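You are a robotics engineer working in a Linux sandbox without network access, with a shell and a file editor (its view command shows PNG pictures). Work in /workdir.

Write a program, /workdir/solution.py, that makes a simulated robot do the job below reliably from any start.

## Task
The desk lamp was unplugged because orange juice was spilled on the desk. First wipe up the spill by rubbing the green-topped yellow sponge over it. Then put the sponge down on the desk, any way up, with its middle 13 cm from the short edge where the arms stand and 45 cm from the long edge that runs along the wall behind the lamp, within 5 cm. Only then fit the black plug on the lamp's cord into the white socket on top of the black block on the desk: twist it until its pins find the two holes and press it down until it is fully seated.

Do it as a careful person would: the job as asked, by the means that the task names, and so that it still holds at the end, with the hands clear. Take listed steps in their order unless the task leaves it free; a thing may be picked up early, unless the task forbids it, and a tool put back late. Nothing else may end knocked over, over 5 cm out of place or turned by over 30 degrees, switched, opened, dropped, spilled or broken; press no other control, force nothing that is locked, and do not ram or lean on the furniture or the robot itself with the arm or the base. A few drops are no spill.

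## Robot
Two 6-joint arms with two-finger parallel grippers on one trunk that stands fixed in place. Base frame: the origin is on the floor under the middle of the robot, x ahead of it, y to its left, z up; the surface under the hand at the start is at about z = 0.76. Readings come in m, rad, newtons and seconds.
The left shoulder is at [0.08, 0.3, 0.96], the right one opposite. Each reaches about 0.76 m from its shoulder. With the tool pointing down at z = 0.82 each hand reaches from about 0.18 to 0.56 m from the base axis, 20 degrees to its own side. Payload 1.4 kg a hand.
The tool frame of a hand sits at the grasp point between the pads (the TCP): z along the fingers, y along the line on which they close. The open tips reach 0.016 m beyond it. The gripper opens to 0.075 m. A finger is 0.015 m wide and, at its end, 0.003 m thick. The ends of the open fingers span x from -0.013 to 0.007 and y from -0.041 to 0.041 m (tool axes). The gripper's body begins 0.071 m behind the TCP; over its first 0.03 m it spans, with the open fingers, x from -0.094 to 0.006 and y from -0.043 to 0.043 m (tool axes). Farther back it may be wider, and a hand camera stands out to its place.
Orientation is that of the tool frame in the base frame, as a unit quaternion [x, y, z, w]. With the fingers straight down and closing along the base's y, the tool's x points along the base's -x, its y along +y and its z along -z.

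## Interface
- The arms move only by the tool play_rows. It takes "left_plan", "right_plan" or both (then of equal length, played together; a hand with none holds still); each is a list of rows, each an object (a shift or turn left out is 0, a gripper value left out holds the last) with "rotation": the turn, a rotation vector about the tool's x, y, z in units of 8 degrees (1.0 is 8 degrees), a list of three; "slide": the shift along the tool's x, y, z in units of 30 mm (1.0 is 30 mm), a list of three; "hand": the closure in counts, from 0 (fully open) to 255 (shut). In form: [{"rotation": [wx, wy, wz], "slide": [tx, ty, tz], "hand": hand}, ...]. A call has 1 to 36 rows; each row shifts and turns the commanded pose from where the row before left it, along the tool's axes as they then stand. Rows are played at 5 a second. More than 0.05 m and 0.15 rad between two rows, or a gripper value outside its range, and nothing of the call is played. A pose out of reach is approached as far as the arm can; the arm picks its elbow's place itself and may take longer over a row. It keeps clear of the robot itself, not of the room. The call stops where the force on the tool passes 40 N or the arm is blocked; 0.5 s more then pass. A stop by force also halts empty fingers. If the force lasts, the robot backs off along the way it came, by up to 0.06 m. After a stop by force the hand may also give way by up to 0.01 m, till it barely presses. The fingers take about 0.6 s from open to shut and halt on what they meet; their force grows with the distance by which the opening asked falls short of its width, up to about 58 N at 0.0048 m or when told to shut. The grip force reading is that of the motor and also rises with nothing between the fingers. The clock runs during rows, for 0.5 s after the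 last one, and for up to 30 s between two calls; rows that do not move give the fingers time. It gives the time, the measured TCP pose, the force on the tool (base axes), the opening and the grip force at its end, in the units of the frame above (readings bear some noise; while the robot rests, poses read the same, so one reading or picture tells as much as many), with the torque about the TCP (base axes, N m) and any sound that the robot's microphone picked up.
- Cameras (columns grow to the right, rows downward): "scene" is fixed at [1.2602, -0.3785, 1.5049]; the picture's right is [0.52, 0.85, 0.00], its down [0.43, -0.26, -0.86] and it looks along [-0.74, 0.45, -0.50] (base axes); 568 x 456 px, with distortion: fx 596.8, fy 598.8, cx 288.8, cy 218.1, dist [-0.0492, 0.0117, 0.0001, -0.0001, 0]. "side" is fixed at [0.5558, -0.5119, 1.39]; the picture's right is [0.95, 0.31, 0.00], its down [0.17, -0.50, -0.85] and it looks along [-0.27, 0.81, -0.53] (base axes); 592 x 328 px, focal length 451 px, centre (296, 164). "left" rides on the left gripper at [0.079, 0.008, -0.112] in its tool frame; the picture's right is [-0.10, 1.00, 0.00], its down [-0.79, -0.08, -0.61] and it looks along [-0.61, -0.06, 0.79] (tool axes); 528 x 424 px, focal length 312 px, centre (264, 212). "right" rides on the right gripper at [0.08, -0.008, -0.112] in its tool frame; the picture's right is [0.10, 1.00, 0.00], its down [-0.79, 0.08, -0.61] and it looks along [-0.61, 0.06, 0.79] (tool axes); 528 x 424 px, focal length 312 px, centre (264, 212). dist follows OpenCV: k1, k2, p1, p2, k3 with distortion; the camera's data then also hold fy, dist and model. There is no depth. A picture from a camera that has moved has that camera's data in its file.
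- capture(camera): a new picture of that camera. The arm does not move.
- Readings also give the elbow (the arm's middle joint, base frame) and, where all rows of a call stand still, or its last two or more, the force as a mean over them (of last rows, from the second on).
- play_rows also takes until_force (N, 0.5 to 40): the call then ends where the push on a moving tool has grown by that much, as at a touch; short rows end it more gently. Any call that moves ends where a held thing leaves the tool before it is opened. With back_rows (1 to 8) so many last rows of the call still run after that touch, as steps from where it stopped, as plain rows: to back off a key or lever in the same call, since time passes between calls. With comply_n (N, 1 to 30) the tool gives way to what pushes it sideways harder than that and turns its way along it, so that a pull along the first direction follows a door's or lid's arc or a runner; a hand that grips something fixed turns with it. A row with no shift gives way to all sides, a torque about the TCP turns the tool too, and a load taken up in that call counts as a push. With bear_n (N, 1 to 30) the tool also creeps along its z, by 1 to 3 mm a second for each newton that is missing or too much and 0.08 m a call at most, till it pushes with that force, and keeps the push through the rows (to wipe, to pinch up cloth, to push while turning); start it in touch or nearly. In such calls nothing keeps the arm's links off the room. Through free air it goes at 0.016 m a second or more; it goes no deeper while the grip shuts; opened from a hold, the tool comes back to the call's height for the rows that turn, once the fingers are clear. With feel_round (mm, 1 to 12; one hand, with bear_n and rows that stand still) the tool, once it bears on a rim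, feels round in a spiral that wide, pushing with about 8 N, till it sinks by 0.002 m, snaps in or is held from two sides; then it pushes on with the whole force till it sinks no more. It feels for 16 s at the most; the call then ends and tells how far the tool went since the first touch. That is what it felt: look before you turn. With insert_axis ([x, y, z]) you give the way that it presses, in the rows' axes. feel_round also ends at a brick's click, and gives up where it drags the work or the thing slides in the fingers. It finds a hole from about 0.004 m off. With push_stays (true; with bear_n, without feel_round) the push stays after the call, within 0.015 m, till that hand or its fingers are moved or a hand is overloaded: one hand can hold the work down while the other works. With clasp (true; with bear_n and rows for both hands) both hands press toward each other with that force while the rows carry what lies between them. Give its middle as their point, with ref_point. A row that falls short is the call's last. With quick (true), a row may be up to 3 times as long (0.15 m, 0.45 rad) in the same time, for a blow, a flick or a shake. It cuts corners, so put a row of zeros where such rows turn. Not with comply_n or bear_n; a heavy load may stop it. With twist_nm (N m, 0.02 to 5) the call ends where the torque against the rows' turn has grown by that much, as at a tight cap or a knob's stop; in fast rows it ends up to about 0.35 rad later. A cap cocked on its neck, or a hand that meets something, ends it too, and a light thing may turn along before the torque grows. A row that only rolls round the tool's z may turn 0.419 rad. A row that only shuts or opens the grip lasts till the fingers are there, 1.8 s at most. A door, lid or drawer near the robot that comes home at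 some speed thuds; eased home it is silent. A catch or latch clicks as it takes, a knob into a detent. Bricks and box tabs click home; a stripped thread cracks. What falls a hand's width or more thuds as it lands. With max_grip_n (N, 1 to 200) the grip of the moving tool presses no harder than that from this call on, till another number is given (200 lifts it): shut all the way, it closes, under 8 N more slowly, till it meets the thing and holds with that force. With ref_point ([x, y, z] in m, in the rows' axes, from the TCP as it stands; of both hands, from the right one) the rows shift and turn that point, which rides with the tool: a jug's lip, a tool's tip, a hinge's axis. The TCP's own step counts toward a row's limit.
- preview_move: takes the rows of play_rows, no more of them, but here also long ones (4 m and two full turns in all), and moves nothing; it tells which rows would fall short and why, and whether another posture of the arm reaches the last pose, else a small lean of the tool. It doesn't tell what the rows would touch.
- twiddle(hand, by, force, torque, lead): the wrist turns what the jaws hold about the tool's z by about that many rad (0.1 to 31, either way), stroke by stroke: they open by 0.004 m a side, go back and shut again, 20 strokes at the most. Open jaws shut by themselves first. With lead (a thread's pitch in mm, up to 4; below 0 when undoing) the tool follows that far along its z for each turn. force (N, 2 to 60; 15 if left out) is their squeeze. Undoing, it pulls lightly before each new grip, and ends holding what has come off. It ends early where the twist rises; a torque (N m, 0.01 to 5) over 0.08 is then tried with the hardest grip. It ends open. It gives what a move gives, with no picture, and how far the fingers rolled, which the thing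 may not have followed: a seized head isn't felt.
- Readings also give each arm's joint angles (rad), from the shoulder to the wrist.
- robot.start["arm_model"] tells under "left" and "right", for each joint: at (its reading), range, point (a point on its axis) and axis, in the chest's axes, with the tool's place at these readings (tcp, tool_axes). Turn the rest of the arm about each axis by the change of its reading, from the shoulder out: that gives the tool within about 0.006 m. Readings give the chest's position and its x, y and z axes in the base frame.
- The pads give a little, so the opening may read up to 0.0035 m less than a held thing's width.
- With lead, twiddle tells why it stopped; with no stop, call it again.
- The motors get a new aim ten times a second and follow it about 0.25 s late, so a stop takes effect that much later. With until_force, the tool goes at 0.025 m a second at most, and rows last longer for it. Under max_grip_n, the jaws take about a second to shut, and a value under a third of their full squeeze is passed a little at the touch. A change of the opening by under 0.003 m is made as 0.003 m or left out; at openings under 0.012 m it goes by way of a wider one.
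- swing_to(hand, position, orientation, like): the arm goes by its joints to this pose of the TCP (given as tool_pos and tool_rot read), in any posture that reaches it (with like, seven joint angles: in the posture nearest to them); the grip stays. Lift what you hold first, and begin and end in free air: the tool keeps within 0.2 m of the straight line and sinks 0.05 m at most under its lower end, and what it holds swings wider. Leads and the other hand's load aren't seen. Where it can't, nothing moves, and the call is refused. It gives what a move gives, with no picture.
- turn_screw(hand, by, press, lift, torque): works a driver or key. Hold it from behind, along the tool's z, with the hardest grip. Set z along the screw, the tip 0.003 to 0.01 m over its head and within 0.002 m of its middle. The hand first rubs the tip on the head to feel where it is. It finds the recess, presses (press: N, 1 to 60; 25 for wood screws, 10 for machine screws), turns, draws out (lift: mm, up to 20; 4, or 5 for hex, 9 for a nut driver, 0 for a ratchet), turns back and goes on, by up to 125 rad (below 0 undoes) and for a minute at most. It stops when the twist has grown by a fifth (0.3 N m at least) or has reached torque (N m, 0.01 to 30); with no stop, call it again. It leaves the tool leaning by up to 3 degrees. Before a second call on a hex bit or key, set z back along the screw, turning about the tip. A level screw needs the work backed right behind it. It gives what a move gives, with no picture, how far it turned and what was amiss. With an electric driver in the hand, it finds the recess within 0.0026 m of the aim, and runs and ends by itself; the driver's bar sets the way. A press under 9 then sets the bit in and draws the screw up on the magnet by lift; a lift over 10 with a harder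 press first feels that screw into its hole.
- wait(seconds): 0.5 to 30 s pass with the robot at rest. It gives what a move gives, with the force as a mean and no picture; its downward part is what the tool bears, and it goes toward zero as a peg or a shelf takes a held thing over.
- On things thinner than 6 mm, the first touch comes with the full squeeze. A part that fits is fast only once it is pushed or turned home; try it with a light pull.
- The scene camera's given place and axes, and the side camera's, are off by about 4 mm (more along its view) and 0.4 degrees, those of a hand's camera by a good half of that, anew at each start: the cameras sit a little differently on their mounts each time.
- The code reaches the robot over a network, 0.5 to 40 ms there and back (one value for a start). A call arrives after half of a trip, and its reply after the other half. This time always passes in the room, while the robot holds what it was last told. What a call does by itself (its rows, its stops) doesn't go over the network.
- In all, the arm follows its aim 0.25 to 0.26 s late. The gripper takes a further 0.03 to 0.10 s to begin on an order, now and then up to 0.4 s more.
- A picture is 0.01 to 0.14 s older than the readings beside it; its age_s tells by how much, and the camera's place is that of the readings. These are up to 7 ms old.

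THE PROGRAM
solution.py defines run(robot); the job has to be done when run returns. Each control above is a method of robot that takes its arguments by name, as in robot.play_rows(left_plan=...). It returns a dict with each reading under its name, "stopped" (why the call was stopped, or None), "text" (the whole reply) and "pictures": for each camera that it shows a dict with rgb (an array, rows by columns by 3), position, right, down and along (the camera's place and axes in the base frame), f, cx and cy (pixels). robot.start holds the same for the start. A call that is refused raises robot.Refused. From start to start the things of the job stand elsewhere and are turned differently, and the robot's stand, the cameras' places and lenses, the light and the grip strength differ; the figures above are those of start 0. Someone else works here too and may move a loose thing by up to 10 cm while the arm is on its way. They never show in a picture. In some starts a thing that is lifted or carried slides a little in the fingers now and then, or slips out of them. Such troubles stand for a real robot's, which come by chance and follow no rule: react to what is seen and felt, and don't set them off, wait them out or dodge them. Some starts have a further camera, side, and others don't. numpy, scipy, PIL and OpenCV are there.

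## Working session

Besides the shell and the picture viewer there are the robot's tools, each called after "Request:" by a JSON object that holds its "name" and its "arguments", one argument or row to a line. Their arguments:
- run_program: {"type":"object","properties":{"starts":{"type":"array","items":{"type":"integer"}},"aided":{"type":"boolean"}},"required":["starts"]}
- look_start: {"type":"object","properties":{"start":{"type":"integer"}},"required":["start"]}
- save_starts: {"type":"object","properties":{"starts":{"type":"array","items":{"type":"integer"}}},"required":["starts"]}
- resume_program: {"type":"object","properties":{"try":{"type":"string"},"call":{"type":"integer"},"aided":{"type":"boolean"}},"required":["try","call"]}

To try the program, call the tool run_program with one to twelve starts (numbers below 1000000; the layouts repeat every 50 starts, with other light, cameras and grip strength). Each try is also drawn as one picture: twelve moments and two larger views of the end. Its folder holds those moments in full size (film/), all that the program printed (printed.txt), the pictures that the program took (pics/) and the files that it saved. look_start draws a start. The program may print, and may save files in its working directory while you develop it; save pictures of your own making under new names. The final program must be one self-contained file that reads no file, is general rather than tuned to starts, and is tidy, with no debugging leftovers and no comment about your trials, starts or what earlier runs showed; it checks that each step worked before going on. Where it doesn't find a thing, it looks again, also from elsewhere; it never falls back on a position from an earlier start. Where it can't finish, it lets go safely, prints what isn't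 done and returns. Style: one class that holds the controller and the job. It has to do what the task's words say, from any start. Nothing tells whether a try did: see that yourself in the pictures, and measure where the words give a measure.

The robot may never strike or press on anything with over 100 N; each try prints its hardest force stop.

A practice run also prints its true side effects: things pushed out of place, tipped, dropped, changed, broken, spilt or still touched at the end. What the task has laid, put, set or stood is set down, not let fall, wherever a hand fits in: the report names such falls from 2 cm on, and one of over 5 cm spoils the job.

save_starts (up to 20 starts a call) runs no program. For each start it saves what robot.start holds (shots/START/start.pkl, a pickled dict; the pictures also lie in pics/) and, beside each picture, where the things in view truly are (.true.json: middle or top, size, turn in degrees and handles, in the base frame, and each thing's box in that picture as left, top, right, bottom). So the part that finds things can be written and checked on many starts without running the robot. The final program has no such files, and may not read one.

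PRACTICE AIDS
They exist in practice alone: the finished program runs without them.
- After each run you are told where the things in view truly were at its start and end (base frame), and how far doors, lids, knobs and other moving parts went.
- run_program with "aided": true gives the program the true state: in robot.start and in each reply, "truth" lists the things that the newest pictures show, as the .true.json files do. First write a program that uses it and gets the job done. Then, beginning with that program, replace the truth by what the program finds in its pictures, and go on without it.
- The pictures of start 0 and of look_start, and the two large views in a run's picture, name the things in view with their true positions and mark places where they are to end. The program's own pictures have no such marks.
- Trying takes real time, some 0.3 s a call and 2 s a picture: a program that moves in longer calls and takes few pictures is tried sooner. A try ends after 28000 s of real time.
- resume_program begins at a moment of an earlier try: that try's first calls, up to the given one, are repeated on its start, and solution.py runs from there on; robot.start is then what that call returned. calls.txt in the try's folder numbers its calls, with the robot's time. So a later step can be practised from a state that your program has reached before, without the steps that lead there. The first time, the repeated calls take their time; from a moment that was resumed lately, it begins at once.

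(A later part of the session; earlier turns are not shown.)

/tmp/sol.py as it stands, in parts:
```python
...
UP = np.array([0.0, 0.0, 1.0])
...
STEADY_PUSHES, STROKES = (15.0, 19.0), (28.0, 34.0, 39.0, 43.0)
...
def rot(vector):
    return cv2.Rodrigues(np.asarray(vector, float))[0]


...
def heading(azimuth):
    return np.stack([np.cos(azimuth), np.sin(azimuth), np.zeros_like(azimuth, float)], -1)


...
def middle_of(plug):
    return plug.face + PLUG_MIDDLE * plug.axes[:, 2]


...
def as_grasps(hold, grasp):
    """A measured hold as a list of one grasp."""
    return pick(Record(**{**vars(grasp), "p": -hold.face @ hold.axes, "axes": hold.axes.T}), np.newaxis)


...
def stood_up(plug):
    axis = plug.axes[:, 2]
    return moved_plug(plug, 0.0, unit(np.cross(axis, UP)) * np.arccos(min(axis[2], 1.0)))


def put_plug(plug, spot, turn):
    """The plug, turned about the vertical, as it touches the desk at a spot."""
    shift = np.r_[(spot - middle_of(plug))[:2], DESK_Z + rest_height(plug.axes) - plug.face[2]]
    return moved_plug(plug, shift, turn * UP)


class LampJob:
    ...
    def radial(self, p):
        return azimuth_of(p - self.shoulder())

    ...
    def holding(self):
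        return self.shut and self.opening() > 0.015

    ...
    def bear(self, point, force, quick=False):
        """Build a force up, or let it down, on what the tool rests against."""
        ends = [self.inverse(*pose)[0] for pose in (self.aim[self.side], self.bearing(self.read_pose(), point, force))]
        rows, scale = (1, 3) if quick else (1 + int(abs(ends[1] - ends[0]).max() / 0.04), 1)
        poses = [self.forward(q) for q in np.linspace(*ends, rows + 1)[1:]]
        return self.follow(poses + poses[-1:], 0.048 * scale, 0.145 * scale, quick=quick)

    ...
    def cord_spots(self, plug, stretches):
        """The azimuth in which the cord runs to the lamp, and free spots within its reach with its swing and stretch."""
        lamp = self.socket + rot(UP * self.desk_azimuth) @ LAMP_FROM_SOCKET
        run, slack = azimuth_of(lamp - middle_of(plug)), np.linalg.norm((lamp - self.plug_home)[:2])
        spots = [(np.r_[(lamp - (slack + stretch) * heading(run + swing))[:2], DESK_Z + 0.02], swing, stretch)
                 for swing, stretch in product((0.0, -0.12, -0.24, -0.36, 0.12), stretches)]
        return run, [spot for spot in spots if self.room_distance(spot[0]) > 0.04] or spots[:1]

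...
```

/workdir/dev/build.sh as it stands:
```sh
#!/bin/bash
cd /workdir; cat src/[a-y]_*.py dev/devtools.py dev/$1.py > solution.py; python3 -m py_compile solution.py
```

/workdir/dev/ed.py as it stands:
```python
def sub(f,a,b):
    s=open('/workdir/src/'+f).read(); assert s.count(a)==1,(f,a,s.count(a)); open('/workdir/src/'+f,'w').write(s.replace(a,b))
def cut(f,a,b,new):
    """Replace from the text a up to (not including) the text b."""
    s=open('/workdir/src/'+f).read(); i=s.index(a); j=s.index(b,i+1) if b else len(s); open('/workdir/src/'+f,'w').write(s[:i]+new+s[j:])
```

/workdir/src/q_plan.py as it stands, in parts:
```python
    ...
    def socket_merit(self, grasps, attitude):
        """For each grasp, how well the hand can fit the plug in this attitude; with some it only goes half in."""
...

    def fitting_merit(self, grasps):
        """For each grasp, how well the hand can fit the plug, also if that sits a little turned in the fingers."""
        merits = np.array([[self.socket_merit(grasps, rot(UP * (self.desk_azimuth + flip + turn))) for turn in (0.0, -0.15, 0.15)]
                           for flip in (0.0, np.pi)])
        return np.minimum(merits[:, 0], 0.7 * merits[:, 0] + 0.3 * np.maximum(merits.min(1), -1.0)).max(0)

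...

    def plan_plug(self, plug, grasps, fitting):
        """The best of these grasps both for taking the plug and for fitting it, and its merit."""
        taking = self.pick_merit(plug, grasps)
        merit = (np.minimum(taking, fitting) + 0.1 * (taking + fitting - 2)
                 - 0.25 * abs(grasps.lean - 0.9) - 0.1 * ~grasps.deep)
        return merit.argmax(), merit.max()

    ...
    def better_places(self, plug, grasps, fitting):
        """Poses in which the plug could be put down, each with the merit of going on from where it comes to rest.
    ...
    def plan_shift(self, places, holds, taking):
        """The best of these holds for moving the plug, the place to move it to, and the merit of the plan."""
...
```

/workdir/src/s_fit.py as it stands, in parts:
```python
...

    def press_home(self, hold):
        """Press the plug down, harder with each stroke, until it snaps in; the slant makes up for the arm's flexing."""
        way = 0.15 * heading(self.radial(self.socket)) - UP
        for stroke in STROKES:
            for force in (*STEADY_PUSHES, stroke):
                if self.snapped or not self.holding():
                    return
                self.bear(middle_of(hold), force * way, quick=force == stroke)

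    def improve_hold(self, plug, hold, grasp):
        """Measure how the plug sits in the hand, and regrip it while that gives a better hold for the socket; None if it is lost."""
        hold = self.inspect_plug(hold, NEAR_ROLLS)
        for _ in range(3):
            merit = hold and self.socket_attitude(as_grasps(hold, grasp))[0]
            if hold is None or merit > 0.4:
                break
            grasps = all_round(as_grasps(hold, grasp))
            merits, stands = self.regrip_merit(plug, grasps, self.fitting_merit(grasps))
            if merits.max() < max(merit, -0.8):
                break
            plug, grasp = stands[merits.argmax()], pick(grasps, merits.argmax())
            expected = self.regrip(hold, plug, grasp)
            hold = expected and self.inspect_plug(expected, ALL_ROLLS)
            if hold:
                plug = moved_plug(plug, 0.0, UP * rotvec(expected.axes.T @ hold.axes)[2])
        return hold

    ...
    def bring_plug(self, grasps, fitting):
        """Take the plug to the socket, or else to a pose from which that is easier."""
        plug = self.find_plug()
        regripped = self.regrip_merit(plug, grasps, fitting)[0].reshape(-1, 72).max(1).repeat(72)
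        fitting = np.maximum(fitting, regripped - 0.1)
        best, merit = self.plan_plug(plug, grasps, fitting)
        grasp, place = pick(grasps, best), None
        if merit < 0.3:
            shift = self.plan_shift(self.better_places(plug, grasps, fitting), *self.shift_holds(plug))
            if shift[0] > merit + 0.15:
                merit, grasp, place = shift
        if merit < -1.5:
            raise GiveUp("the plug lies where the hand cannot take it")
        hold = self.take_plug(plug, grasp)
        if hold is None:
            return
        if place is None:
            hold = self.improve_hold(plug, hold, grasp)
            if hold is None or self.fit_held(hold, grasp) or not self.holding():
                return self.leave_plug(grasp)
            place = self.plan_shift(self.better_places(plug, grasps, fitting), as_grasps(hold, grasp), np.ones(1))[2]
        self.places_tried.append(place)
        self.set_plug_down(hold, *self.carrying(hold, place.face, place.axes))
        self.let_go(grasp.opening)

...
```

```bash
cd /workdir && python3 - <<'E'
import sys; sys.path.insert(0,'dev')
from ed import *
cut('q_plan.py','    def fitting_merit','    def plan_plug','''    def socket_attitudes(self, turn=0.0):
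        """The attitudes in which the plug can be set into the holes, each with its cost: upright is best, a slight tilt reaches farther."""
        across = heading(self.radial(self.socket) + np.pi / 2)
        return [(rot(-tilt * across) @ rot(UP * (self.desk_azimuth + flip + turn)), 3.0 * tilt)
                for flip, tilt in product((0.0, np.pi), (0.0, 0.07, 0.14, 0.21))]

    def fitting_merit(self, grasps):
        """For each grasp, how well the hand can fit the plug, also if that sits a little turned in the fingers."""
        merits = np.array([[self.socket_merit(grasps, axes) - cost for axes, cost in self.socket_attitudes(turn)]
                           for turn in (0.0, -0.15, 0.15)]).max(1)
        return np.minimum(merits[0], 0.7 * merits[0] + 0.3 * np.maximum(merits.min(0), -1.0))

    def socket_attitude(self, grasp):
        """The merit of fitting the plug with this grasp, and its attitude for that."""
        return max(((self.socket_merit(grasp, axes)[0] - cost, axes) for axes, cost in self.socket_attitudes()),
                   key=lambda option: option[0])

''')
sub('s_fit.py','fitting = np.maximum(fitting, regripped - 0.1)','fitting = np.maximum(fitting, regripped - 0.3 * grasps.axes[:, 0, 1] ** 8)')
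sub('s_fit.py','''            place = self.plan_shift(self.better_places(plug, grasps, fitting), as_grasps(hold, grasp), np.ones(1))[2]
''','''            places = self.better_places(plug, grasps, fitting) + [Record(**{**vars(self.last_rest), "merit": -0.8})]
            place = self.plan_shift(places, as_grasps(hold, grasp), np.ones(1))[2]
''')
E
sed -i 's/self.better_places(plug, grasps, fitting) + \[Record(\*\*{\*\*vars(self.last_rest), "merit": -0.8})\]/self.better_places(plug, grasps, fitting) + [Record(**vars(put_plug(self.plug, middle_of(self.plug), 0.0)), merit=-0.8)]/' src/s_fit.py; grep -n "places = " src/s_fit.py; cat /tmp/t12.py
```

```text
125:            places = self.better_places(plug, grasps, fitting) + [Record(**vars(put_plug(self.plug, middle_of(self.plug), 0.0)), merit=-0.8)]
import sys; sys.path.insert(0,'/workdir/dev')
from off import *
import time
S=load(); np.set_printoptions(precision=2,suppress=True,linewidth=200)
LY={12:-61,16:-51,31:-67,36:-58,37:-55,41:-66,18:98,29:129,32:145,39:90,40:150,43:111,46:92,47:127}
G=S.plug_grasps(S.NECK_LEANS[S.NECK_LEANS<=85],range(25,71,5),5)
def setup(s):
    d=S.LampJob(Fake(s)); T=truth(s); d.side='right' if s==7 else 'left'
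    d.socket=np.r_[T['desk socket']['centre'][:2],S.SOCKET_Z]; d.desk_azimuth=np.radians(T['desk socket']['yaw']); ex,ey=d.desk_axes(); d.corner=np.r_[d.socket[:2],0.76]-0.33*ex+0.07*ey
    B=np.zeros((141,141),np.uint8); B[66:107,54:75]=1; d.bulky=0.005*cv2.distanceTransform(1-B,cv2.DIST_L2,3)
    d.sponge=S.Record(middle=d.sponge_goal(),yaw=0.0); t=T['lamp plug']
    A=S.rot(S.UP*np.radians(t['yaw']))
    if s in LY: A=S.rot(S.UP*np.radians(LY[s]-90))@S.rot([np.radians(t['tilt']),0,0])
    face=np.array(t['centre'])-0.0105*A[:,2]; plug=S.Record(face=face,axes=A)
    on=S.unit((d.corner+0.593*ex-0.03*ey-face)*[1,1,0]); an=np.linspace(0,np.pi/2,6)[:,None]
    arch=face+0.055*A[:,2]+0.02*(np.sin(an)*A[:,2]+(1-np.cos(an))*on); plug.cord=np.vstack([arch,arch[-1]+np.outer([0.01,0.02,0.03],on)]); d.plug_home=S.middle_of(plug)
    return d,plug
def desc(d,plug): 
    a=plug.axes; return 'at %s tilt %.0f h %.0f pins %.0f'%((plug.face-d.socket)[:2],np.degrees(np.arccos(np.clip(a[2,2],-1,1))),np.degrees(S.azimuth_of(a[:,2])),np.degrees(S.azimuth_of(a[:,0]))%180)
if __name__=='__main__':
  for s in [int(a) for a in sys.argv[1:]] or range(50):
    d,plug=setup(s)
    t0=time.process_time(); fit=d.fitting_merit(G); g=G; f0=fit; fit=np.maximum(fit,d.regrip_merit(plug,G,fit)[0].reshape(-1,72).max(1).repeat(72)-0.1)
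    i,m=d.plan_plug(plug,g,fit)
    line=f"{s}{'L' if s in LY else ''} {m:.2f} {'' if g.neck[i] else 'ring'} {np.degrees(g.lean[i]):.0f}{' RG' if fit[i]>f0[i] else ''}"
    if m<0.3:
        line='\n'+line+' r %.2f '%np.linalg.norm((d.socket-d.shoulder())[:2])+desc(d,plug)
        H,tk=d.shift_holds(plug); mm,h,pl=d.plan_shift(d.better_places(plug,g,fit),H,tk)
        line+=f" -> {mm:.2f} take {tk.max():.2f}/{d.pick_merit(plug,S.pick(h,np.newaxis))[0]:.2f} th {np.degrees(h.lean):.0f} {'' if h.neck else 'ring'} {desc(d,pl)} after {pl.merit:.2f} {time.process_time()-t0:.1f}s\n"
    print(line,end=' | ')
```

```bash
cd /workdir && python3 - <<'E'
import sys; sys.path.insert(0,'dev')
from ed import *
cut('s_fit.py','            places = self.better_places','            place = self.plan_shift(places','''            places = self.better_places(plug, grasps, fitting) + [
                Record(**vars(put_plug(stood_up(self.plug), spot, 0.0)), merit=-0.8) for spot, _, _ in self.cord_spots(plug, [0.0])[1]]
''')
cut('s_fit.py','    def press_home','    def improve_hold','''    def stroke(self, hold, force):
        """Press the plug down once; the slant makes up for the arm's flexing."""
        for push in (*STEADY_PUSHES, force):
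            if self.holding():
                self.bear(middle_of(hold), push * (0.15 * heading(self.radial(self.socket)) - UP), quick=push == force)

    def press_home(self, hold):
        """Press the plug down, harder with each stroke until it snaps in, and then once more."""
        for force in STROKES:
            self.stroke(hold, force)
            if self.snapped:
                return self.stroke(hold, force)

''')
E
sed -i 's/repeat(72)-0.1)/repeat(72)-0.3*G.axes[:,0,1]**8)/' /tmp/t12.py; python3 /tmp/t12.py; bash dev/build.sh full
```

```text
0 0.97  50 | 1 0.98  55 | 2 0.98  55 | 3 0.98  55 | 4 0.94  63 | 5 0.91  55 | 6 0.94  55 | 7 0.60  65 | 
8 -0.73  65 RG r 0.72 at [ 0.01 -0.14] tilt 0 h 0 pins 79 -> -0.95 take 0.12/0.12 th 68  at [-0.04 -0.12] tilt 0 h 0 pins 47 after -0.31 2.1s
 | 9 0.98  55 | 10 0.97  55 | 11 0.91  63 | 
12L -0.56  70 r 0.58 at [-0.   -0.17] tilt 105 h 119 pins 29 -> 0.39 take 1.00/1.00 th -70 ring at [-0.08 -0.12] tilt 90 h 113 pins 23 after 0.39 3.1s
 | 13 0.90  55 | 14 0.99  50 | 15 0.95  55 | 16L 0.96  55 | 17 0.95  50 | 18L 0.42  60 RG | 19 0.98  55 | 20 0.99  50 | 21 0.90  55 | 22 0.82  63 | 23 0.92  60 | 24 0.99  50 | 25 0.91  50 | 26 0.99  50 | 27 0.99  50 | 28 0.96  60 | 
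29L -1.46  70 RG r 0.52 at [ 0.02 -0.22] tilt 49 h -51 pins 39 -> 0.87 take 1.00/0.74 th 100 ring at [-0.06 -0.11] tilt 55 h -62 pins 22 after 0.87 3.5s
 | 30 0.83  63 | 31L 0.35  55 RG | 
32L -0.60  85 r 0.58 at [-0.04 -0.21] tilt 55 h -35 pins 55 -> 0.85 take 1.00/1.00 th 100  at [-0.1  -0.09] tilt 55 h -68 pins 29 after 0.85 3.7s
 | 33 0.92  50 | 34 0.95  60 | 35 0.99  50 | 36L 0.98  50 | 37L 0.45  50 | 38 0.99  50 | 39L 0.65 ring 50 | 
40L -2.17  85 r 0.52 at [-0.07 -0.23] tilt 75 h -30 pins 60 -> 0.59 take 1.00/1.00 th 100  at [-0.14 -0.1 ] tilt 55 h -69 pins 32 after 0.59 3.6s
 | 41L 0.99  50 | 42 0.89  45 | 
43L -0.28  70 r 0.67 at [-0.1 -0.1] tilt 90 h -69 pins 21 -> 0.37 take 0.63/0.63 th 110 ring at [-0.15 -0.01] tilt 90 h -105 pins 165 after 0.37 3.1s
 | 44 0.96  55 | 45 0.98  50 | 46L 0.72 ring 65 | 
47L -0.27  70 r 0.48 at [-0.07 -0.2 ] tilt 90 h -53 pins 37 -> 0.65 take 1.00/1.00 th 100 ring at [-0.13 -0.07] tilt 55 h -73 pins 17 after 0.65 3.4s
 | 48 0.99  50 | 49 0.99  50 | 
```

Request:
{"name": "run_program", "arguments": {
  "starts": [7,8,43,31,11,22],
  "aided": true
}}

```text
start 7: the program ran to its end; ended at 174 s after 143 calls; force stops 2, the hardest at 146 N; side effects: none; picture: runs/045_start7/film.png
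truly, at the start (base frame, m): sponge middle [0.547, -0.115, 0.776]; desk middle [0.817, -1.001, 0.38], turned -45.0 degrees; lamp plug middle [0.724, -0.306, 0.789], turned -112.0 degrees; desk socket middle [0.785, -0.177, 0.794], turned -45.0 degrees; coin middle [0.315, -0.506, 0.761], turned 105.0 degrees; magnifying glass middle [0.205, -0.502, 0.769], turned -33.0 degrees; coin middle [0.371, -0.499, 0.761], turned 5.0 degrees; coin middle [0.417, -0.523, 0.761], turned 55.0 degrees; coin middle [0.368, -0.552, 0.761], turned -45.0 degrees
truly, at the end (base frame, m): sponge middle [0.372, -0.305, 0.776]; desk middle [0.817, -1.001, 0.38], turned -45.0 degrees; lamp plug middle [0.785, -0.177, 0.816], turned -45.0 degrees; desk socket middle [0.785, -0.177, 0.794], turned -45.0 degrees; coin middle [0.315, -0.506, 0.761], turned 105.0 degrees; coin middle [0.371, -0.499, 0.761], turned 5.0 degrees; magnifying glass middle [0.205, -0.502, 0.769], turned -33.0 degrees; coin middle [0.417, -0.523, 0.761], turned 55.0 degrees; coin middle [0.368, -0.552, 0.761], turned -45.0 degrees; ruler middle [0.209, -0.64, 0.761], turned -44.0 degrees; note checker middle [0.636, -0.467, 0.804], turned -45.0 degrees
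truly, parts that move: note checker switch turns from -12 (shut) to 12 (open) degrees: -12 at the start, -12 to -12 on the way, -12 at the end; desk lamp switch turns from -12 (shut) to 12 (open) degrees: 12 at the start, 12 to 12 on the way, 12 at the end
The job is done.

start 8: the program ran to its end; ended at 823 s after 501 calls; force stops 1, the hardest at 41 N; side effects: none; picture: runs/045_start8/film.png
truly, at the start (base frame, m): sponge middle [0.563, 0.215, 0.776]; desk middle [1.385, -0.23, 0.38], turned 0.0 degrees; lamp plug middle [0.791, 0.194, 0.789], turned -101.0 degrees; desk socket middle [0.78, 0.33, 0.794], turned 0.0 degrees
truly, at the end (base frame, m): sponge middle [0.587, -0.05, 0.776]; desk middle [1.385, -0.23, 0.38], turned 0.0 degrees; lamp plug middle [0.664, 0.34, 0.78], turned -87.0 degrees; desk socket middle [0.78, 0.33, 0.794], turned 0.0 degrees; magnifying glass middle [0.6, -0.31, 0.769], turned 12.0 degrees
truly, parts that move: note checker switch turns from -12 (shut) to 12 (open) degrees: -12 at the start, -12 to -12 on the way, -12 at the end; desk lamp switch turns from -12 (shut) to 12 (open) degrees: 12 at the start, 12 to 12 on the way, 12 at the end
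Not done: fit the plug (the plug lies where the hand cannot take it).

start 43: the program ran to its end; ended at 640 s after 505 calls; force stops 3, the hardest at 60 N; side effects: none; picture: runs/045_start43/film.png
truly, at the start (base frame, m): sponge middle [0.534, 0.171, 0.776]; desk middle [1.335, -0.28, 0.38], turned 0.0 degrees; lamp plug middle [0.637, 0.174, 0.778], turned -159.0 degrees; desk socket middle [0.73, 0.28, 0.794], turned 0.0 degrees
truly, at the end (base frame, m): sponge middle [0.529, -0.096, 0.776]; desk middle [1.335, -0.28, 0.38], turned 0.0 degrees; lamp plug middle [0.73, 0.28, 0.816], turned 180.0 degrees; desk socket middle [0.73, 0.28, 0.794], turned 0.0 degrees; magnifying glass middle [0.55, -0.36, 0.769], turned 12.0 degrees; coin middle [0.63, -0.285, 0.761], turned 150.0 degrees; coin middle [0.665, -0.24, 0.761], turned 50.0 degrees
truly, parts that move: note checker switch turns from -12 (shut) to 12 (open) degrees: -12 at the start, -12 to -12 on the way, -12 at the end; desk lamp switch turns from -12 (shut) to 12 (open) degrees: 12 at the start, 12 to 12 on the way, 12 at the end
The job is done.

start 31: the program ran to its end; ended at 308 s after 249 calls; force stops 0; side effects: none; picture: runs/045_start31/film.png
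truly, at the start (base frame, m): sponge middle [0.525, 0.148, 0.776]; desk middle [1.335, -0.28, 0.38], turned 0.0 degrees; lamp plug middle [0.618, 0.147, 0.778], turned -157.0 degrees; desk socket middle [0.73, 0.28, 0.794], turned 0.0 degrees
truly, at the end (base frame, m): sponge middle [0.531, -0.099, 0.776]; desk middle [1.335, -0.28, 0.38], turned 0.0 degrees; lamp plug middle [0.73, 0.28, 0.816], turned -180.0 degrees; desk socket middle [0.73, 0.28, 0.794], turned 0.0 degrees; magnifying glass middle [0.55, -0.36, 0.769], turned 12.0 degrees; coin middle [0.63, -0.285, 0.761], turned 150.0 degrees; coin middle [0.665, -0.24, 0.761], turned 50.0 degrees
truly, parts that move: note checker switch turns from -12 (shut) to 12 (open) degrees: -12 at the start, -12 to -12 on the way, -12 at the end; desk lamp switch turns from -12 (shut) to 12 (open) degrees: 12 at the start, 12 to 12 on the way, 12 at the end
The job is done.

start 11: the program ran to its end; ended at 778 s after 632 calls; force stops 0; side effects: none; picture: runs/045_start11/film.png
truly, at the start (base frame, m): sponge middle [0.515, 0.172, 0.776]; desk middle [1.335, -0.28, 0.38], turned 0.0 degrees; lamp plug middle [0.744, 0.128, 0.789], turned 117.0 degrees; desk socket middle [0.73, 0.28, 0.794], turned 0.0 degrees
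truly, at the end (base frame, m): sponge middle [0.525, -0.094, 0.776]; desk middle [1.335, -0.28, 0.38], turned 0.0 degrees; lamp plug middle [0.78, 0.143, 0.778], turned 56.0 degrees; desk socket middle [0.73, 0.28, 0.794], turned 0.0 degrees; magnifying glass middle [0.55, -0.36, 0.769], turned 12.0 degrees; coin middle [0.63, -0.285, 0.761], turned 150.0 degrees; coin middle [0.665, -0.24, 0.761], turned 50.0 degrees
truly, parts that move: note checker switch turns from -12 (shut) to 12 (open) degrees: -12 at the start, -12 to -12 on the way, -12 at the end; desk lamp switch turns from -12 (shut) to 12 (open) degrees: 12 at the start, 12 to 12 on the way, 12 at the end
Not done: fit the plug (the plug is not in the socket).

start 22: the program ran to its end; ended at 170 s after 145 calls; force stops 0; side effects: lamp plug was not pressed home; picture: runs/045_start22/film.png
truly, at the start (base frame, m): sponge middle [0.547, 0.17, 0.776]; desk middle [1.335, -0.28, 0.38], turned 0.0 degrees; lamp plug middle [0.704, 0.106, 0.789], turned 89.0 degrees; desk socket middle [0.73, 0.28, 0.794], turned 0.0 degrees
truly, at the end (base frame, m): sponge middle [0.534, -0.095, 0.776]; desk middle [1.335, -0.28, 0.38], turned 0.0 degrees; lamp plug middle [0.73, 0.062, 0.778], turned 16.0 degrees; desk socket middle [0.73, 0.28, 0.794], turned 0.0 degrees; magnifying glass middle [0.55, -0.36, 0.769], turned 12.0 degrees; coin middle [0.63, -0.285, 0.761], turned 150.0 degrees; coin middle [0.665, -0.24, 0.761], turned 50.0 degrees
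truly, parts that move: note checker switch turns from -12 (shut) to 12 (open) degrees: -12 at the start, -12 to -12 on the way, -12 at the end; desk lamp switch turns from -12 (shut) to 12 (open) degrees: 12 at the start, 12 to 12 on the way, 12 at the end
Not done: fit the plug (the plug lies where the hand cannot take it).
```

```bash
cd /workdir && python3 dev/rep.py 045 | sed 's/p15 p19 //g'
```

```text
7 : P(t1 m0.82) J20.4 S W put J0.0 P(t1 m0.83) take(63 1.00) a0.98 a0.98 s(0,0,10) s(2,0,-13) snap p28 p15 !blocked p19 !force p28 !force gap1.0 | calls 144
8 : P(t3 m0.90) J30.4 S W put J0.0 P(t3 m0.88) shift-1.17 take(65 -0.07) a-13.26 a-13.26 shift-0.64 laid P(t69 m0.73) shift0.32 take(70 0.83) laid P(t71 m0.70) take(68 0.77) a0.76 a0.76 s(2,-0,12) s(1,1,0) s(1,1,0) s(1,0,-0) s(7,-0,-0) !reach s(1,1,0) s(1,-1,0) s(1,3,-0) !reach s(2,2,0) !reach s(3,2,-0) s(-2,1,0) s(-5,5,0 slip) s(5,-3,1 slip) s(-3,6,1 slip) s(7,-4,2 slip) s(-0,-2,1) !reach s(1,2,1) s(-1,2,0) s(5,-1,1) !reach s(-6,3,0 slip) s(3,3,1 slip) s(-3,6,1 slip) s(4,-1,1) s(3,-1,1) s(4,4,0) s(6,4,1) s(-3,4,0) s(-3,4,1) s(9,-3,0 slip) s(7,1,-0) s(-7,2,-0) s(-3,8,-4) !reach s(4,11,-8) p15 !blocked p19 !blocked p28 p15 !blocked p19 !force p34 !blocked p39 !blocked p43 gapNone P(t70 m0.65) shift-2.92 | calls 507
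11 : P(t1 m0.89) J42.8 S W put !reach J0.0 P(t1 m0.87) take(60 1.00) MISSED P(t90 m0.81) shift-3.33 take(63 -0.62) !reach !reach !reach !reach !reach MISSED P(t89 m0.81) shift-3.40 take(60 -0.56) !reach !reach !reach !reach !reach MISSED P(t89 m0.70) shift-3.60 take(63 -0.52) !reach !reach !reach !reach !reach MISSED P(t89 m0.79) shift-3.57 take(63 -0.56) !reach !reach !reach !reach MISSED P(t91 m0.73) shift-3.62 take(60 -0.63) !reach !reach !reach !reach MISSED P(t89 m0.82) shift-3.44 take(63 -0.49) !reach !reach !reach !reach !reach MISSED P(t90 m0.83) shift-3.63 take(60 -0.62) !reach !reach !reach !reach !reach MISSED P(t90 m0.73) shift-3.54 take(68 -0.57) !reach !reach !reach !reach !reach MISSED P(t89 m0.79) shift-3.25 take(65 -0.54) !reach !reach !reach !reach !reach MISSED P(t90 m0.68) shift-3.39 take(65 -0.58) !reach !reach !reach !reach MISSED P(t88 m0.80) shift-2.54 take(65 -0.37) !reach !reach !reach !reach !reach MISSED P(t88 m0.67) shift-3.14 take(60 -0.51) !reach !reach !reach !reach MISSED P(t89 m0.77) shift-3.39 take(63 -0.51) !reach !reach !reach !reach MISSED P(t90 m0.68) shift-3.45 take(63 -0.62) !reach !reach !reach !reach !reach !reach MISSED P(t89 m0.82) shift-3.34 take(60 -0.56) !reach !reach !reach !reach !reach MISSED | calls 646
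22 : P(t1 m0.89) J42.5 S W put J0.0 P(t1 m0.88) take(63 0.72) MISSED P(t100 m0.64) shift-4.35 | calls 144
31 : P(t89 m0.84) J21.9 S W put !reach J0.0 P(t89 m0.85) take(55 0.46) a-0.23 laid RGF P(t89 m0.87) shift0.48 take(ring-40 1.00) !hand): the held thing left the tool; the comman [] laid P(t89 m0.90) shift0.36 take(ring-70 0.78) laid P(t49 m0.85) take(55 1.00) a0.98 a0.98 s(-2,-1,12) s(-2,-2,-13) !blocked p28 p15 snap p19 !blocked p34 !blocked p34 gap0.5 | calls 257
43 : P(t88 m0.84) J43.0 S W put J0.0 P(t89 m0.84) shift0.09 take(ring110 0.58) laid P(t90 m0.86) shift0.34 take(90 0.74) laid P(t89 m0.79) take(50 0.78) !reach MISSED P(t89 m0.80) shift-0.46 take(55 0.07) MISSED P(t96 m0.75) shift-1.17 take(63 -0.04) MISSED P(t102 m0.72) shift-1.42 take(65 -0.13) !reach MISSED P(t89 m0.75) shift0.13 take(55 0.24) MISSED P(t96 m0.79) shift0.04 take(60 0.26) MISSED P(t100 m0.77) shift-0.27 take(60 0.23) MISSED P(t90 m0.78) take(55 0.45) MISSED P(t88 m0.74) take(55 0.56) a-11.82 laid RGT a0.98 a0.98 s(0,-0,12) s(-1,1,-10) !blocked p28 p15 !blocked p19 !force p34 !blocked p39 !force p15 !blocked p19 !force p43 gap4.5 take(50 1.00) snap p28 !blocked p28 gap0.8 | calls 522
```

```bash
cd /workdir && ls && ls src dev && wc -l src/*.py && cat src/a_head.py src/m_arm.py
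```

```text
__pycache__
dev
pics
runs
shots
solution.py
src
start0
dev:
base.py
build.sh
devtools.py
e1.py
e10.py
e11.py
e12.py
e13.py
e14.py
e15.py
e16.py
e17.py
e18.py
e19.py
e2.py
e3.py
e4.py
e5.py
e6.py
e7.py
e8.py
e9.py
ed.py
full.py
kin.py
last.sh
mont.py
off.py
rep.py
sheet.py
study.py
vis0.py
x.py

src:
a_head.py
b_view.py
c_socket.py
d_desk.py
e_plug.py
m_arm.py
n_look.py
o_room.py
p_sponge.py
q_plan.py
r_plug.py
s_fit.py
t_job.py
   107 src/a_head.py
   156 src/b_view.py
   151 src/c_socket.py
   110 src/d_desk.py
   312 src/e_plug.py
   262 src/m_arm.py
   112 src/n_look.py
    74 src/o_room.py
   149 src/p_sponge.py
   111 src/q_plan.py
   161 src/r_plug.py
   155 src/s_fit.py
    36 src/t_job.py
  1896 total
"""Wipe up the spill, put the sponge away, and plug the desk lamp in."""

from itertools import combinations, product
from types import SimpleNamespace as Record

import cv2
import numpy as np
from scipy.ndimage import gaussian_filter1d, maximum_filter1d, minimum_filter1d
from scipy.optimize import least_squares
from scipy.spatial import cKDTree
from scipy.spatial.transform import Rotation

UP = np.array([0.0, 0.0, 1.0])
DESK_Z, SAFE_Z = 0.76, 0.9
GOAL_FROM_SHORT_EDGE, GOAL_FROM_LONG_EDGE = 0.13, 0.45

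# The arm: link lengths, and the grasp point as seen from the wrist's yaw axis.
SHOULDER_OUT, UPPER_ARM, FOREARM, FOREARM_KINK, WRIST_LINK = 0.02, 0.264, 0.2522, 0.2402, 0.074
WRIST_TO_TCP = np.array([0.044, 0.0, 0.1663])
WRIST_RADIUS = 0.07
# How far ahead the robot's trunk and its stand reach, and the stand's top.
TRUNK_FRONT, STAND_FRONT, STAND_TOP = 0.125, 0.168, 0.875
SIDES = {"left": 1.0, "right": -1.0}
JOINTS = [0, 1, 3, 4, 5, 6]
JOINT_STIFFNESS = np.array([80.0, 80.0, 80.0, 10.0, 10.0, 10.0])

# The hand, in tool axes: the corners of a finger, with y counted outward from its pad.
FULL_OPENING = 0.075
FINGER = np.array([[0.006, 0.0, 0.016], [-0.004, 0.0, 0.016], [0.006, 0.003, 0.016], [-0.004, 0.003, 0.016],
                   [-0.094, 0.0, -0.071], [-0.094, 0.012, -0.071], [0.006, 0.0, -0.071],
                   [0.006, 0.023, -0.04], [0.006, 0.027, -0.062]])
FINGERTIPS = np.array([[0.0055, 0.04, 0.0155], [0.0055, -0.04, 0.0155]])
# Balls (x, y, z, radius) that cover a finger, and the rest of the hand with its camera.
FINGER_BALLS = np.array([[0.001, 0.0015, 0.012, 0.004], [0.0, 0.004, -0.008, 0.007], [-0.004, 0.009, -0.025, 0.01],
                         [-0.007, 0.012, -0.042, 0.013], [-0.008, 0.013, -0.062, 0.015], [-0.025, 0.003, -0.012, 0.005],
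                         [-0.05, 0.005, -0.036, 0.007], [-0.085, 0.006, -0.068, 0.009]])
HAND_BALLS = np.array([[x, y, -0.091, 0.021] for x in (-0.074, -0.044, -0.014) for y in (-0.028, 0.0, 0.028)]
                      + [[-0.044, 0.0, -0.13, 0.04], [-0.044, 0.0, -0.17, 0.045], [0.04, 0.0, -0.125, 0.016],
                         [0.079, -0.015, -0.112, 0.02], [0.079, 0.015, -0.112, 0.02]])
SPONGE_BALLS, PLUG_BALLS = np.array([[0.0, 0.0, 0.005, 0.03]]), np.array([[0.0, 0.0, 0.005, 0.05]])
PINCH_POINT = np.array([-0.002, 0.0, 0.005])
GAZE = np.array([-0.33, 0.0, 0.944])

# The things of the job, as made.
SPONGE_GRIP, APPROACH = 12.0, 0.04
WOOD_CHROMA = np.array([0.39, -0.48])
SPONGE_SIZE, SPONGE_ROUNDING = np.array([0.09, 0.06, 0.031]), 0.005
SOCKET_Z, SOCKET_RING, BLOCK_HALF = DESK_Z + 0.045, 0.025, 0.053
PLATE_HALF, PLATE_ROUNDING = 0.0425, 0.0035
WALL_BEHIND_SOCKET, BULKY_HEIGHT = 0.165, 0.092
LAMP_FROM_SOCKET = np.array([0.26, 0.04, 0.0])
# The plug's outline: distance from its face toward the cord, and radius.
PLUG_PROFILE = np.array([[0, 0], [0, 18], [12, 18], [21, 12.6], [35.5, 11.3], [39, 8.5], [40, 4.5], [40.1, 0]]) / 1000
PLUG_MIDDLE = 0.016
PIN_OFFSET, PIN_LENGTH, PIN_RADIUS = 0.0095, 0.019, 0.0023
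PIN_CONTRASTS = np.array([[0.5, 1.2, 0.0], [0.5, 0.0, 0.0], [0.0, -0.1, 1.0]], np.float32)
# Where the pins are set down, likeliest first: steps along and across the camera's view, and a turn of the plug.
SEARCH_STEPS = [(0, 0, 0)] + sorted(product(range(-3, 4), repeat=3), key=lambda steps: np.square(steps) @ [0.7, 1.6, 1.1])
SEARCH_PATTERN = np.array(SEARCH_STEPS[:46]) * [0.0025, 0.002, 0.17]
NECK_LEANS = np.r_[25:60:5, 60:85:2.5, 85:101:5]
# By the tilt at which the plug is let go: the chances that it ends lying to the right, standing, or lying to the left.
ENDINGS = {-90: (1.0, 0.0, 0.0), -55: (0.95, 0.05, 0.0), -25: (0.7, 0.2, 0.1), 0: (0.3, 0.4, 0.3),
           25: (0.1, 0.2, 0.7), 55: (0.0, 0.05, 0.95), 90: (0.0, 0.0, 1.0)}
NEAR_ROLLS, ALL_ROLLS = np.radians([0, -15, 15, -30, 30]), np.radians(range(-90, 90, 15))
# The arm can keep up a push of about 20 N; harder ones are short strokes on top of it.
STEADY_PUSHES, STROKES = (15.0, 19.0), (28.0, 34.0, 39.0, 43.0)


class GiveUp(Exception):
    """A step of the job cannot be finished."""


def unit(v):
    v = np.asarray(v, float)
    return v / np.maximum(np.linalg.norm(v, axis=-1, keepdims=True), 1e-12)


def limited(v, length):
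    return v * min(1.0, length / max(np.linalg.norm(v), 1e-12))


def rot(vector):
    return cv2.Rodrigues(np.asarray(vector, float))[0]


def rotvec(matrix):
    return Rotation.from_matrix(matrix).as_rotvec()


def heading(azimuth):
    return np.stack([np.cos(azimuth), np.sin(azimuth), np.zeros_like(azimuth, float)], -1)


def azimuth_of(v):
    return np.arctan2(v[..., 1], v[..., 0])


def wrap(angle, period=2 * np.pi):
    return (angle + period / 2) % period - period / 2


def leaning(azimuth, lean):
    """Tool axes with the fingers leaning from straight down toward an azimuth."""
    azimuth, lean = np.broadcast_arrays(np.asarray(azimuth, float), lean)
    z = heading(azimuth) * np.sin(lean)[..., None] - UP * np.cos(lean)[..., None]
    y = heading(azimuth + np.pi / 2)
    return np.stack([np.cross(y, z), y, z], -1)


class LampJob:
    """The controller of the two arms, and the job that it does with them."""

    def __init__(self, robot):
        self.robot = robot
        self.state = robot.start
        self.side = "left"
        self.aim = {side: self.read_pose(side) for side in SIDES}
        pictures = robot.start["pictures"]
        self.gains = {name: white_balance(picture) for name, picture in pictures.items()}
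        self.first_views = {name: make_view(picture, self.gains[name]) for name, picture in pictures.items()}
        self.mount = {}
        for side in SIDES:
            (p, axes), view = self.aim[side], self.first_views[side]
            self.mount[side] = axes.T @ (view.p - p), axes.T @ view.axes
            mask_hand(view, (p, axes), self.state[side + "_grip_width"], 12)
        self.joint_error = np.zeros(6)
        self.camera_error = np.zeros(6)
        self.lead = np.zeros(6)
        self.shut = False
        self.snapped = False
        self.views = []
        self.socket = None
        self.desk_azimuth = None
        self.corner = None
        self.bulky = None
        self.sponge = None
        self.plug = None
        self.plug_home = None
        self.places_tried = []

    # -------------------------------------------------------------- kinematics

    def shoulder(self, side=None):
        point = self.robot.start["arm_model"][side or self.side]["point"][0]
        return np.array([point[0], point[1], 0.0]) + self.robot.start["chest position"]

    def radial(self, p):
        return azimuth_of(p - self.shoulder())

    def forward(self, q):
        """The tool's position and axes at these joint angles."""
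        mirror = SIDES[self.side]
        angles = np.array([q[1], q[1] + q[2] - FOREARM_KINK, q[1] + q[2] + q[3]])
        links = np.array([UPPER_ARM, FOREARM, WRIST_LINK])
        swing = rot(UP * -mirror * q[0])
        axes = (swing @ rot([0, angles[2], 0]) @ rot([-mirror * (q[4] - np.pi / 2), 0, 0])
                @ rot(UP * -mirror * q[5]))
        wrist = swing @ [SHOULDER_OUT + links @ np.sin(angles), 0, links @ np.cos(angles)]
        return self.shoulder() + wrist + axes @ WRIST_TO_TCP, axes

    def inverse(self, p, axes):
        """Joint angles for tool poses, and how far (rad) they stay from the joints' limits."""
        mirror = SIDES[self.side]
        wrist = p - axes @ WRIST_TO_TCP - self.shoulder()
        swing = azimuth_of(wrist)
        out, across = heading(swing), heading(swing + np.pi / 2)
        x, z = axes[..., 0], axes[..., 2]
        sideways = np.clip((z * across).sum(-1), -1, 1)
        link = unit(z - sideways[..., None] * across)
        pitch = np.arctan2((link * out).sum(-1), link[..., 2]) % (2 * np.pi)
        r = (wrist * out).sum(-1) - SHOULDER_OUT - WRIST_LINK * np.sin(pitch)
        h = wrist[..., 2] - WRIST_LINK * np.cos(pitch)
        cosine = (r * r + h * h - UPPER_ARM ** 2 - FOREARM ** 2) / (2 * UPPER_ARM * FOREARM)
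        bend = np.arccos(np.clip(cosine, -1, 1))
        upper = np.arctan2(r, h) - np.arctan2(FOREARM * np.sin(bend), UPPER_ARM + FOREARM * np.cos(bend))
        unrolled = np.cross(across, link)
        roll = np.arctan2((np.cross(unrolled, x) * z).sum(-1), (unrolled * x).sum(-1))
        elbow = bend + FOREARM_KINK
        q = np.stack([-mirror * swing, upper, elbow, pitch - upper - elbow,
                      np.pi / 2 + mirror * np.arcsin(sideways), -mirror * roll], -1)
        limits = np.array(self.robot.start["arm_model"][self.side]["range"])[JOINTS]
        read = q - self.joint_error
        margin = np.minimum(read - limits[:, 0], limits[:, 1] - read).min(-1)
        return q, np.minimum(margin, np.where(cosine < 1, bend - 0.2, 0.8 - cosine))

    def margin(self, p, axes):
        """How well the arm reaches tool poses; room between the hand and the robot's body counts like joint travel."""
        x, z = (np.asarray(p)[..., k, None] + axes[..., k, :] @ HAND_BALLS[:, :3].T for k in (0, 2))
        room = np.minimum(x - TRUNK_FRONT, np.maximum(x - STAND_FRONT, z - STAND_TOP)) - HAND_BALLS[:, 3]
        return np.minimum(self.inverse(p, axes)[1], 12.0 * room.min(-1))

    def read_pose(self, side=None):
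        side = side or self.side
        return (np.array(self.state[side + "_tool_pos"]),
                Rotation.from_quat(self.state[side + "_tool_rot"]).as_matrix())

    def read_joints(self):
        return np.array(self.state[self.side + "_joint angles"])[JOINTS]

    def displaced(self, p, axes, q, change):
        """Where a pose that belongs to the joint angles q gets to when they change."""
        p0, axes0 = self.forward(q)
        p1, axes1 = self.forward(q + change)
        turn = axes1 @ axes0.T
        return p1 + turn @ (p - p0), turn @ axes

    def pose(self):
        """The calibrated pose of the tool."""
        return self.displaced(*self.read_pose(), self.read_joints(), self.joint_error)

    def as_read(self, p, axes):
        """The pose that the readings show when the tool is truly at this one."""
        return self.displaced(p, axes, self.inverse(p, axes)[0], -self.joint_error)

    def opening(self):
        return self.state[self.side + "_grip_width"]

    def holding(self):
        return self.shut and self.opening() > 0.015

    def force(self):
        return np.array(self.state[self.side + "_wrist_force"])

    # ------------------------------------------------------------------ motion

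    def play(self, poses, opening=None, **options):
        """Lead the commanded pose through these poses; tell whether all rows ran."""
        for first in range(0, len(poses), 36):
            part = poses[first:first + 36]
            rows, (p, axes) = [], self.aim[self.side]
            for p1, axes1 in part:
                rows.append({"slide": (axes.T @ (p1 - p) / 0.03).tolist(),
                             "rotation": (rotvec(axes.T @ axes1) / np.radians(8)).tolist()})
                if opening is not None:
                    rows[-1]["hand"] = int(round(255 * (1 - opening / FULL_OPENING)))
                p, axes = p1, axes1
            self.state = self.robot.play_rows(**{self.side + "_plan": rows}, **options)
            self.aim[self.side] = part[-1]
            self.shut = self.shut if opening is None else opening == 0
            self.snapped |= "snap" in self.state["text"]
            if self.state["stopped"] or "out of reach" in self.state["text"]:
                self.aim[self.side] = self.read_pose()
                return False
        return True

    @staticmethod
    def line(start, end, step=0.03, turn=0.12):
        """Poses along the straight way from one pose to another."""
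        shift, twist = end[0] - start[0], rotvec(end[1] @ start[1].T)
        count = max(1, int(np.ceil(max(np.linalg.norm(shift) / step, np.linalg.norm(twist) / turn))))
        return [(start[0] + shift * k / count, rot(twist * k / count) @ start[1]) for k in range(1, count + 1)]

    def way(self, start, end, step):
        """The straight way, or the way by the joints where that leaves the arm's reach."""
        poses = self.line(start, end, step)
        way = [*map(np.array, zip(start, *poses))]
        q, margin = self.inverse(*way)[0], self.margin(*way)
        if margin.min() > min(margin[0], margin[-1], 0.1) - 0.05:
            return poses
        corners = [self.forward(angles) for angles in np.linspace(q[0], q[-1], len(poses) + 3)[1:-1]]
        corners = [start] + corners + [end]
        return [pose for a, b in zip(corners, corners[1:]) for pose in self.line(a, b, step)]

    def move(self, p, axes=None, within=None, step=0.03, **options):
        """Go to a pose; with a tolerance, aim off until the soft joints are there."""
        goal = self.as_read(np.asarray(p, float), self.pose()[1] if axes is None else axes)
        if not self.play(self.way(self.aim[self.side], goal, step), **options):
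            return False
        return within is None or self.settle(goal, within)

    def settle(self, goal, within):
        for attempt in range(6):
            now, aim = self.read_pose(), self.aim[self.side]
            miss, twist = goal[0] - now[0], rotvec(goal[1] @ now[1].T)
            if np.linalg.norm(miss) < within:
                break
            gain = 1.0 if attempt == 0 else 0.8
            lead = limited(aim[0] + gain * miss - goal[0], 0.025)
            if not self.play(self.line(aim, (goal[0] + lead, rot(gain * twist) @ aim[1]))):
                return False
        return True

    def grip(self, opening, **options):
        self.play([self.aim[self.side]] * 2, opening, **options)

    def rest(self, rows=2):
        return self.play([self.aim[self.side]] * rows)

    def follow(self, corners, step, turn=0.12, **options):
        """Lead the commanded pose along straight lines through these poses."""
        corners = [self.aim[self.side]] + corners
        return self.play([pose for a, b in zip(corners, corners[1:]) for pose in self.line(a, b, step, turn)], **options)

    def come_to(self, goal, via):
        """Come to a pose of the readings by way of these offsets, aiming off by the lead that the joints need."""
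        aim = goal[0] + self.lead[:3], rot(self.lead[3:]) @ goal[1]
        return self.follow([(aim[0] + offset, aim[1]) for offset in via] + [aim, aim], 0.008)

    def learn_lead(self, goal, gain):
        """Add a share of the present miss to the lead: on the same way, the joints' friction leaves the same miss."""
        now = self.read_pose()
        lead = self.lead + gain * np.r_[goal[0] - now[0], rotvec(goal[1] @ now[1].T)]
        self.lead = np.r_[limited(lead[:3], 0.014), limited(lead[3:], 0.06)]

    def approach(self, p, axes, via, within):
        """Come to a pose again and again until the tool is there, or is held off."""
        goal, miss = self.as_read(p, axes), None
        for attempt in range(4):
            if not self.come_to(goal, via):
                return False
            before, miss = miss, goal[0] - self.read_pose()[0]
            if np.linalg.norm(miss) < within or attempt and np.linalg.norm(miss - before) < 0.3 * np.linalg.norm(before):
                break
            self.learn_lead(goal, 0.7 if attempt else 0.9)
        return True

    def bearing(self, pose, point, force):
        """The pose to command so that, held at this pose, the soft joints put a force on a point of the tool."""
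        q = self.inverse(*pose)[0]
        places = np.array([p + axes @ point for p, axes in map(self.forward, q + 1e-4 * np.eye(7, 6))])
        limits = np.array(self.robot.start["arm_model"][self.side]["range"])[JOINTS]
        aim = q + (places[:6] - places[6]) / 1e-4 @ force / JOINT_STIFFNESS
        return self.forward(np.clip(aim, limits[:, 0] + 0.03, limits[:, 1] - 0.03))

    def bear(self, point, force, quick=False):
        """Build a force up, or let it down, on what the tool rests against."""
        ends = [self.inverse(*pose)[0] for pose in (self.aim[self.side], self.bearing(self.read_pose(), point, force))]
        rows, scale = (1, 3) if quick else (1 + int(abs(ends[1] - ends[0]).max() / 0.04), 1)
        poses = [self.forward(q) for q in np.linspace(*ends, rows + 1)[1:]]
        return self.follow(poses + poses[-1:], 0.048 * scale, 0.145 * scale, quick=quick)

    def reachable(self, p, axes):
        """The pose, leant outward as far as it takes for the arm to reach it."""
        across = heading(self.radial(p) + np.pi / 2)
        options = np.array([rot(-lean * across) @ axes for lean in np.arange(0.0, 0.7, 0.05)])
        return p, options[np.minimum(self.margin(p, options), 0.08).argmax()]

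    def overpass(self, ends, height, load):
        """The corners above two poses between which the hand and its load pass the things on the desk."""
        def room(poses):
            return self.clearance(*map(np.array, zip(*poses)), self.opening(), sponge=load is not SPONGE_BALLS,
                                  plug=load is not PLUG_BALLS, load=load).min()

        for rise in np.arange(0.0, 0.1, 0.015):
            over = [self.reachable(np.r_[p[:2], max(p[2], height + rise)], axes) for p, axes in ends]
            if self.bulky is None or room(self.way(*over, 0.02)) > min(0.012, room(over) - 0.002):
                break
        return over

    def travel(self, p, axes, height=SAFE_Z, load=None, within=None, step=0.03, **options):
        """Go up, over and down to a pose, as low as this height and the things on the desk allow."""
        ends = [self.pose(), (p, axes)]
        near = np.linalg.norm((p - ends[0][0])[:2]) < 0.02 and np.linalg.norm(rotvec(axes @ ends[0][1].T)) < 0.2
        over = [] if near else self.overpass(ends, height, load)
        for corner in [corner for corner, end in zip(over, ends) if corner[0][2] > end[0][2]] + ends[1:]:
            goal = self.as_read(*corner)
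            self.play(self.way(self.aim[self.side], goal, step), **options)
            if self.state["stopped"] or np.linalg.norm(self.read_pose()[0] - goal[0]) > 0.04:
                return False
        return within is None or self.settle(goal, within)

    def let_go(self, opening=FULL_OPENING, back=None):
        """Stop pressing, open the fingers, draw them back, and rise."""
        self.bear(np.zeros(3), -UP)
        self.play([self.aim[self.side]] * 3, opening)
        p, axes = self.pose()
        back = p + (-APPROACH * axes[:, 2] if back is None else back)
        self.move(back, axes, step=0.012)
        self.move(np.r_[back[:2], max(back[2], SAFE_Z)], axes)
```

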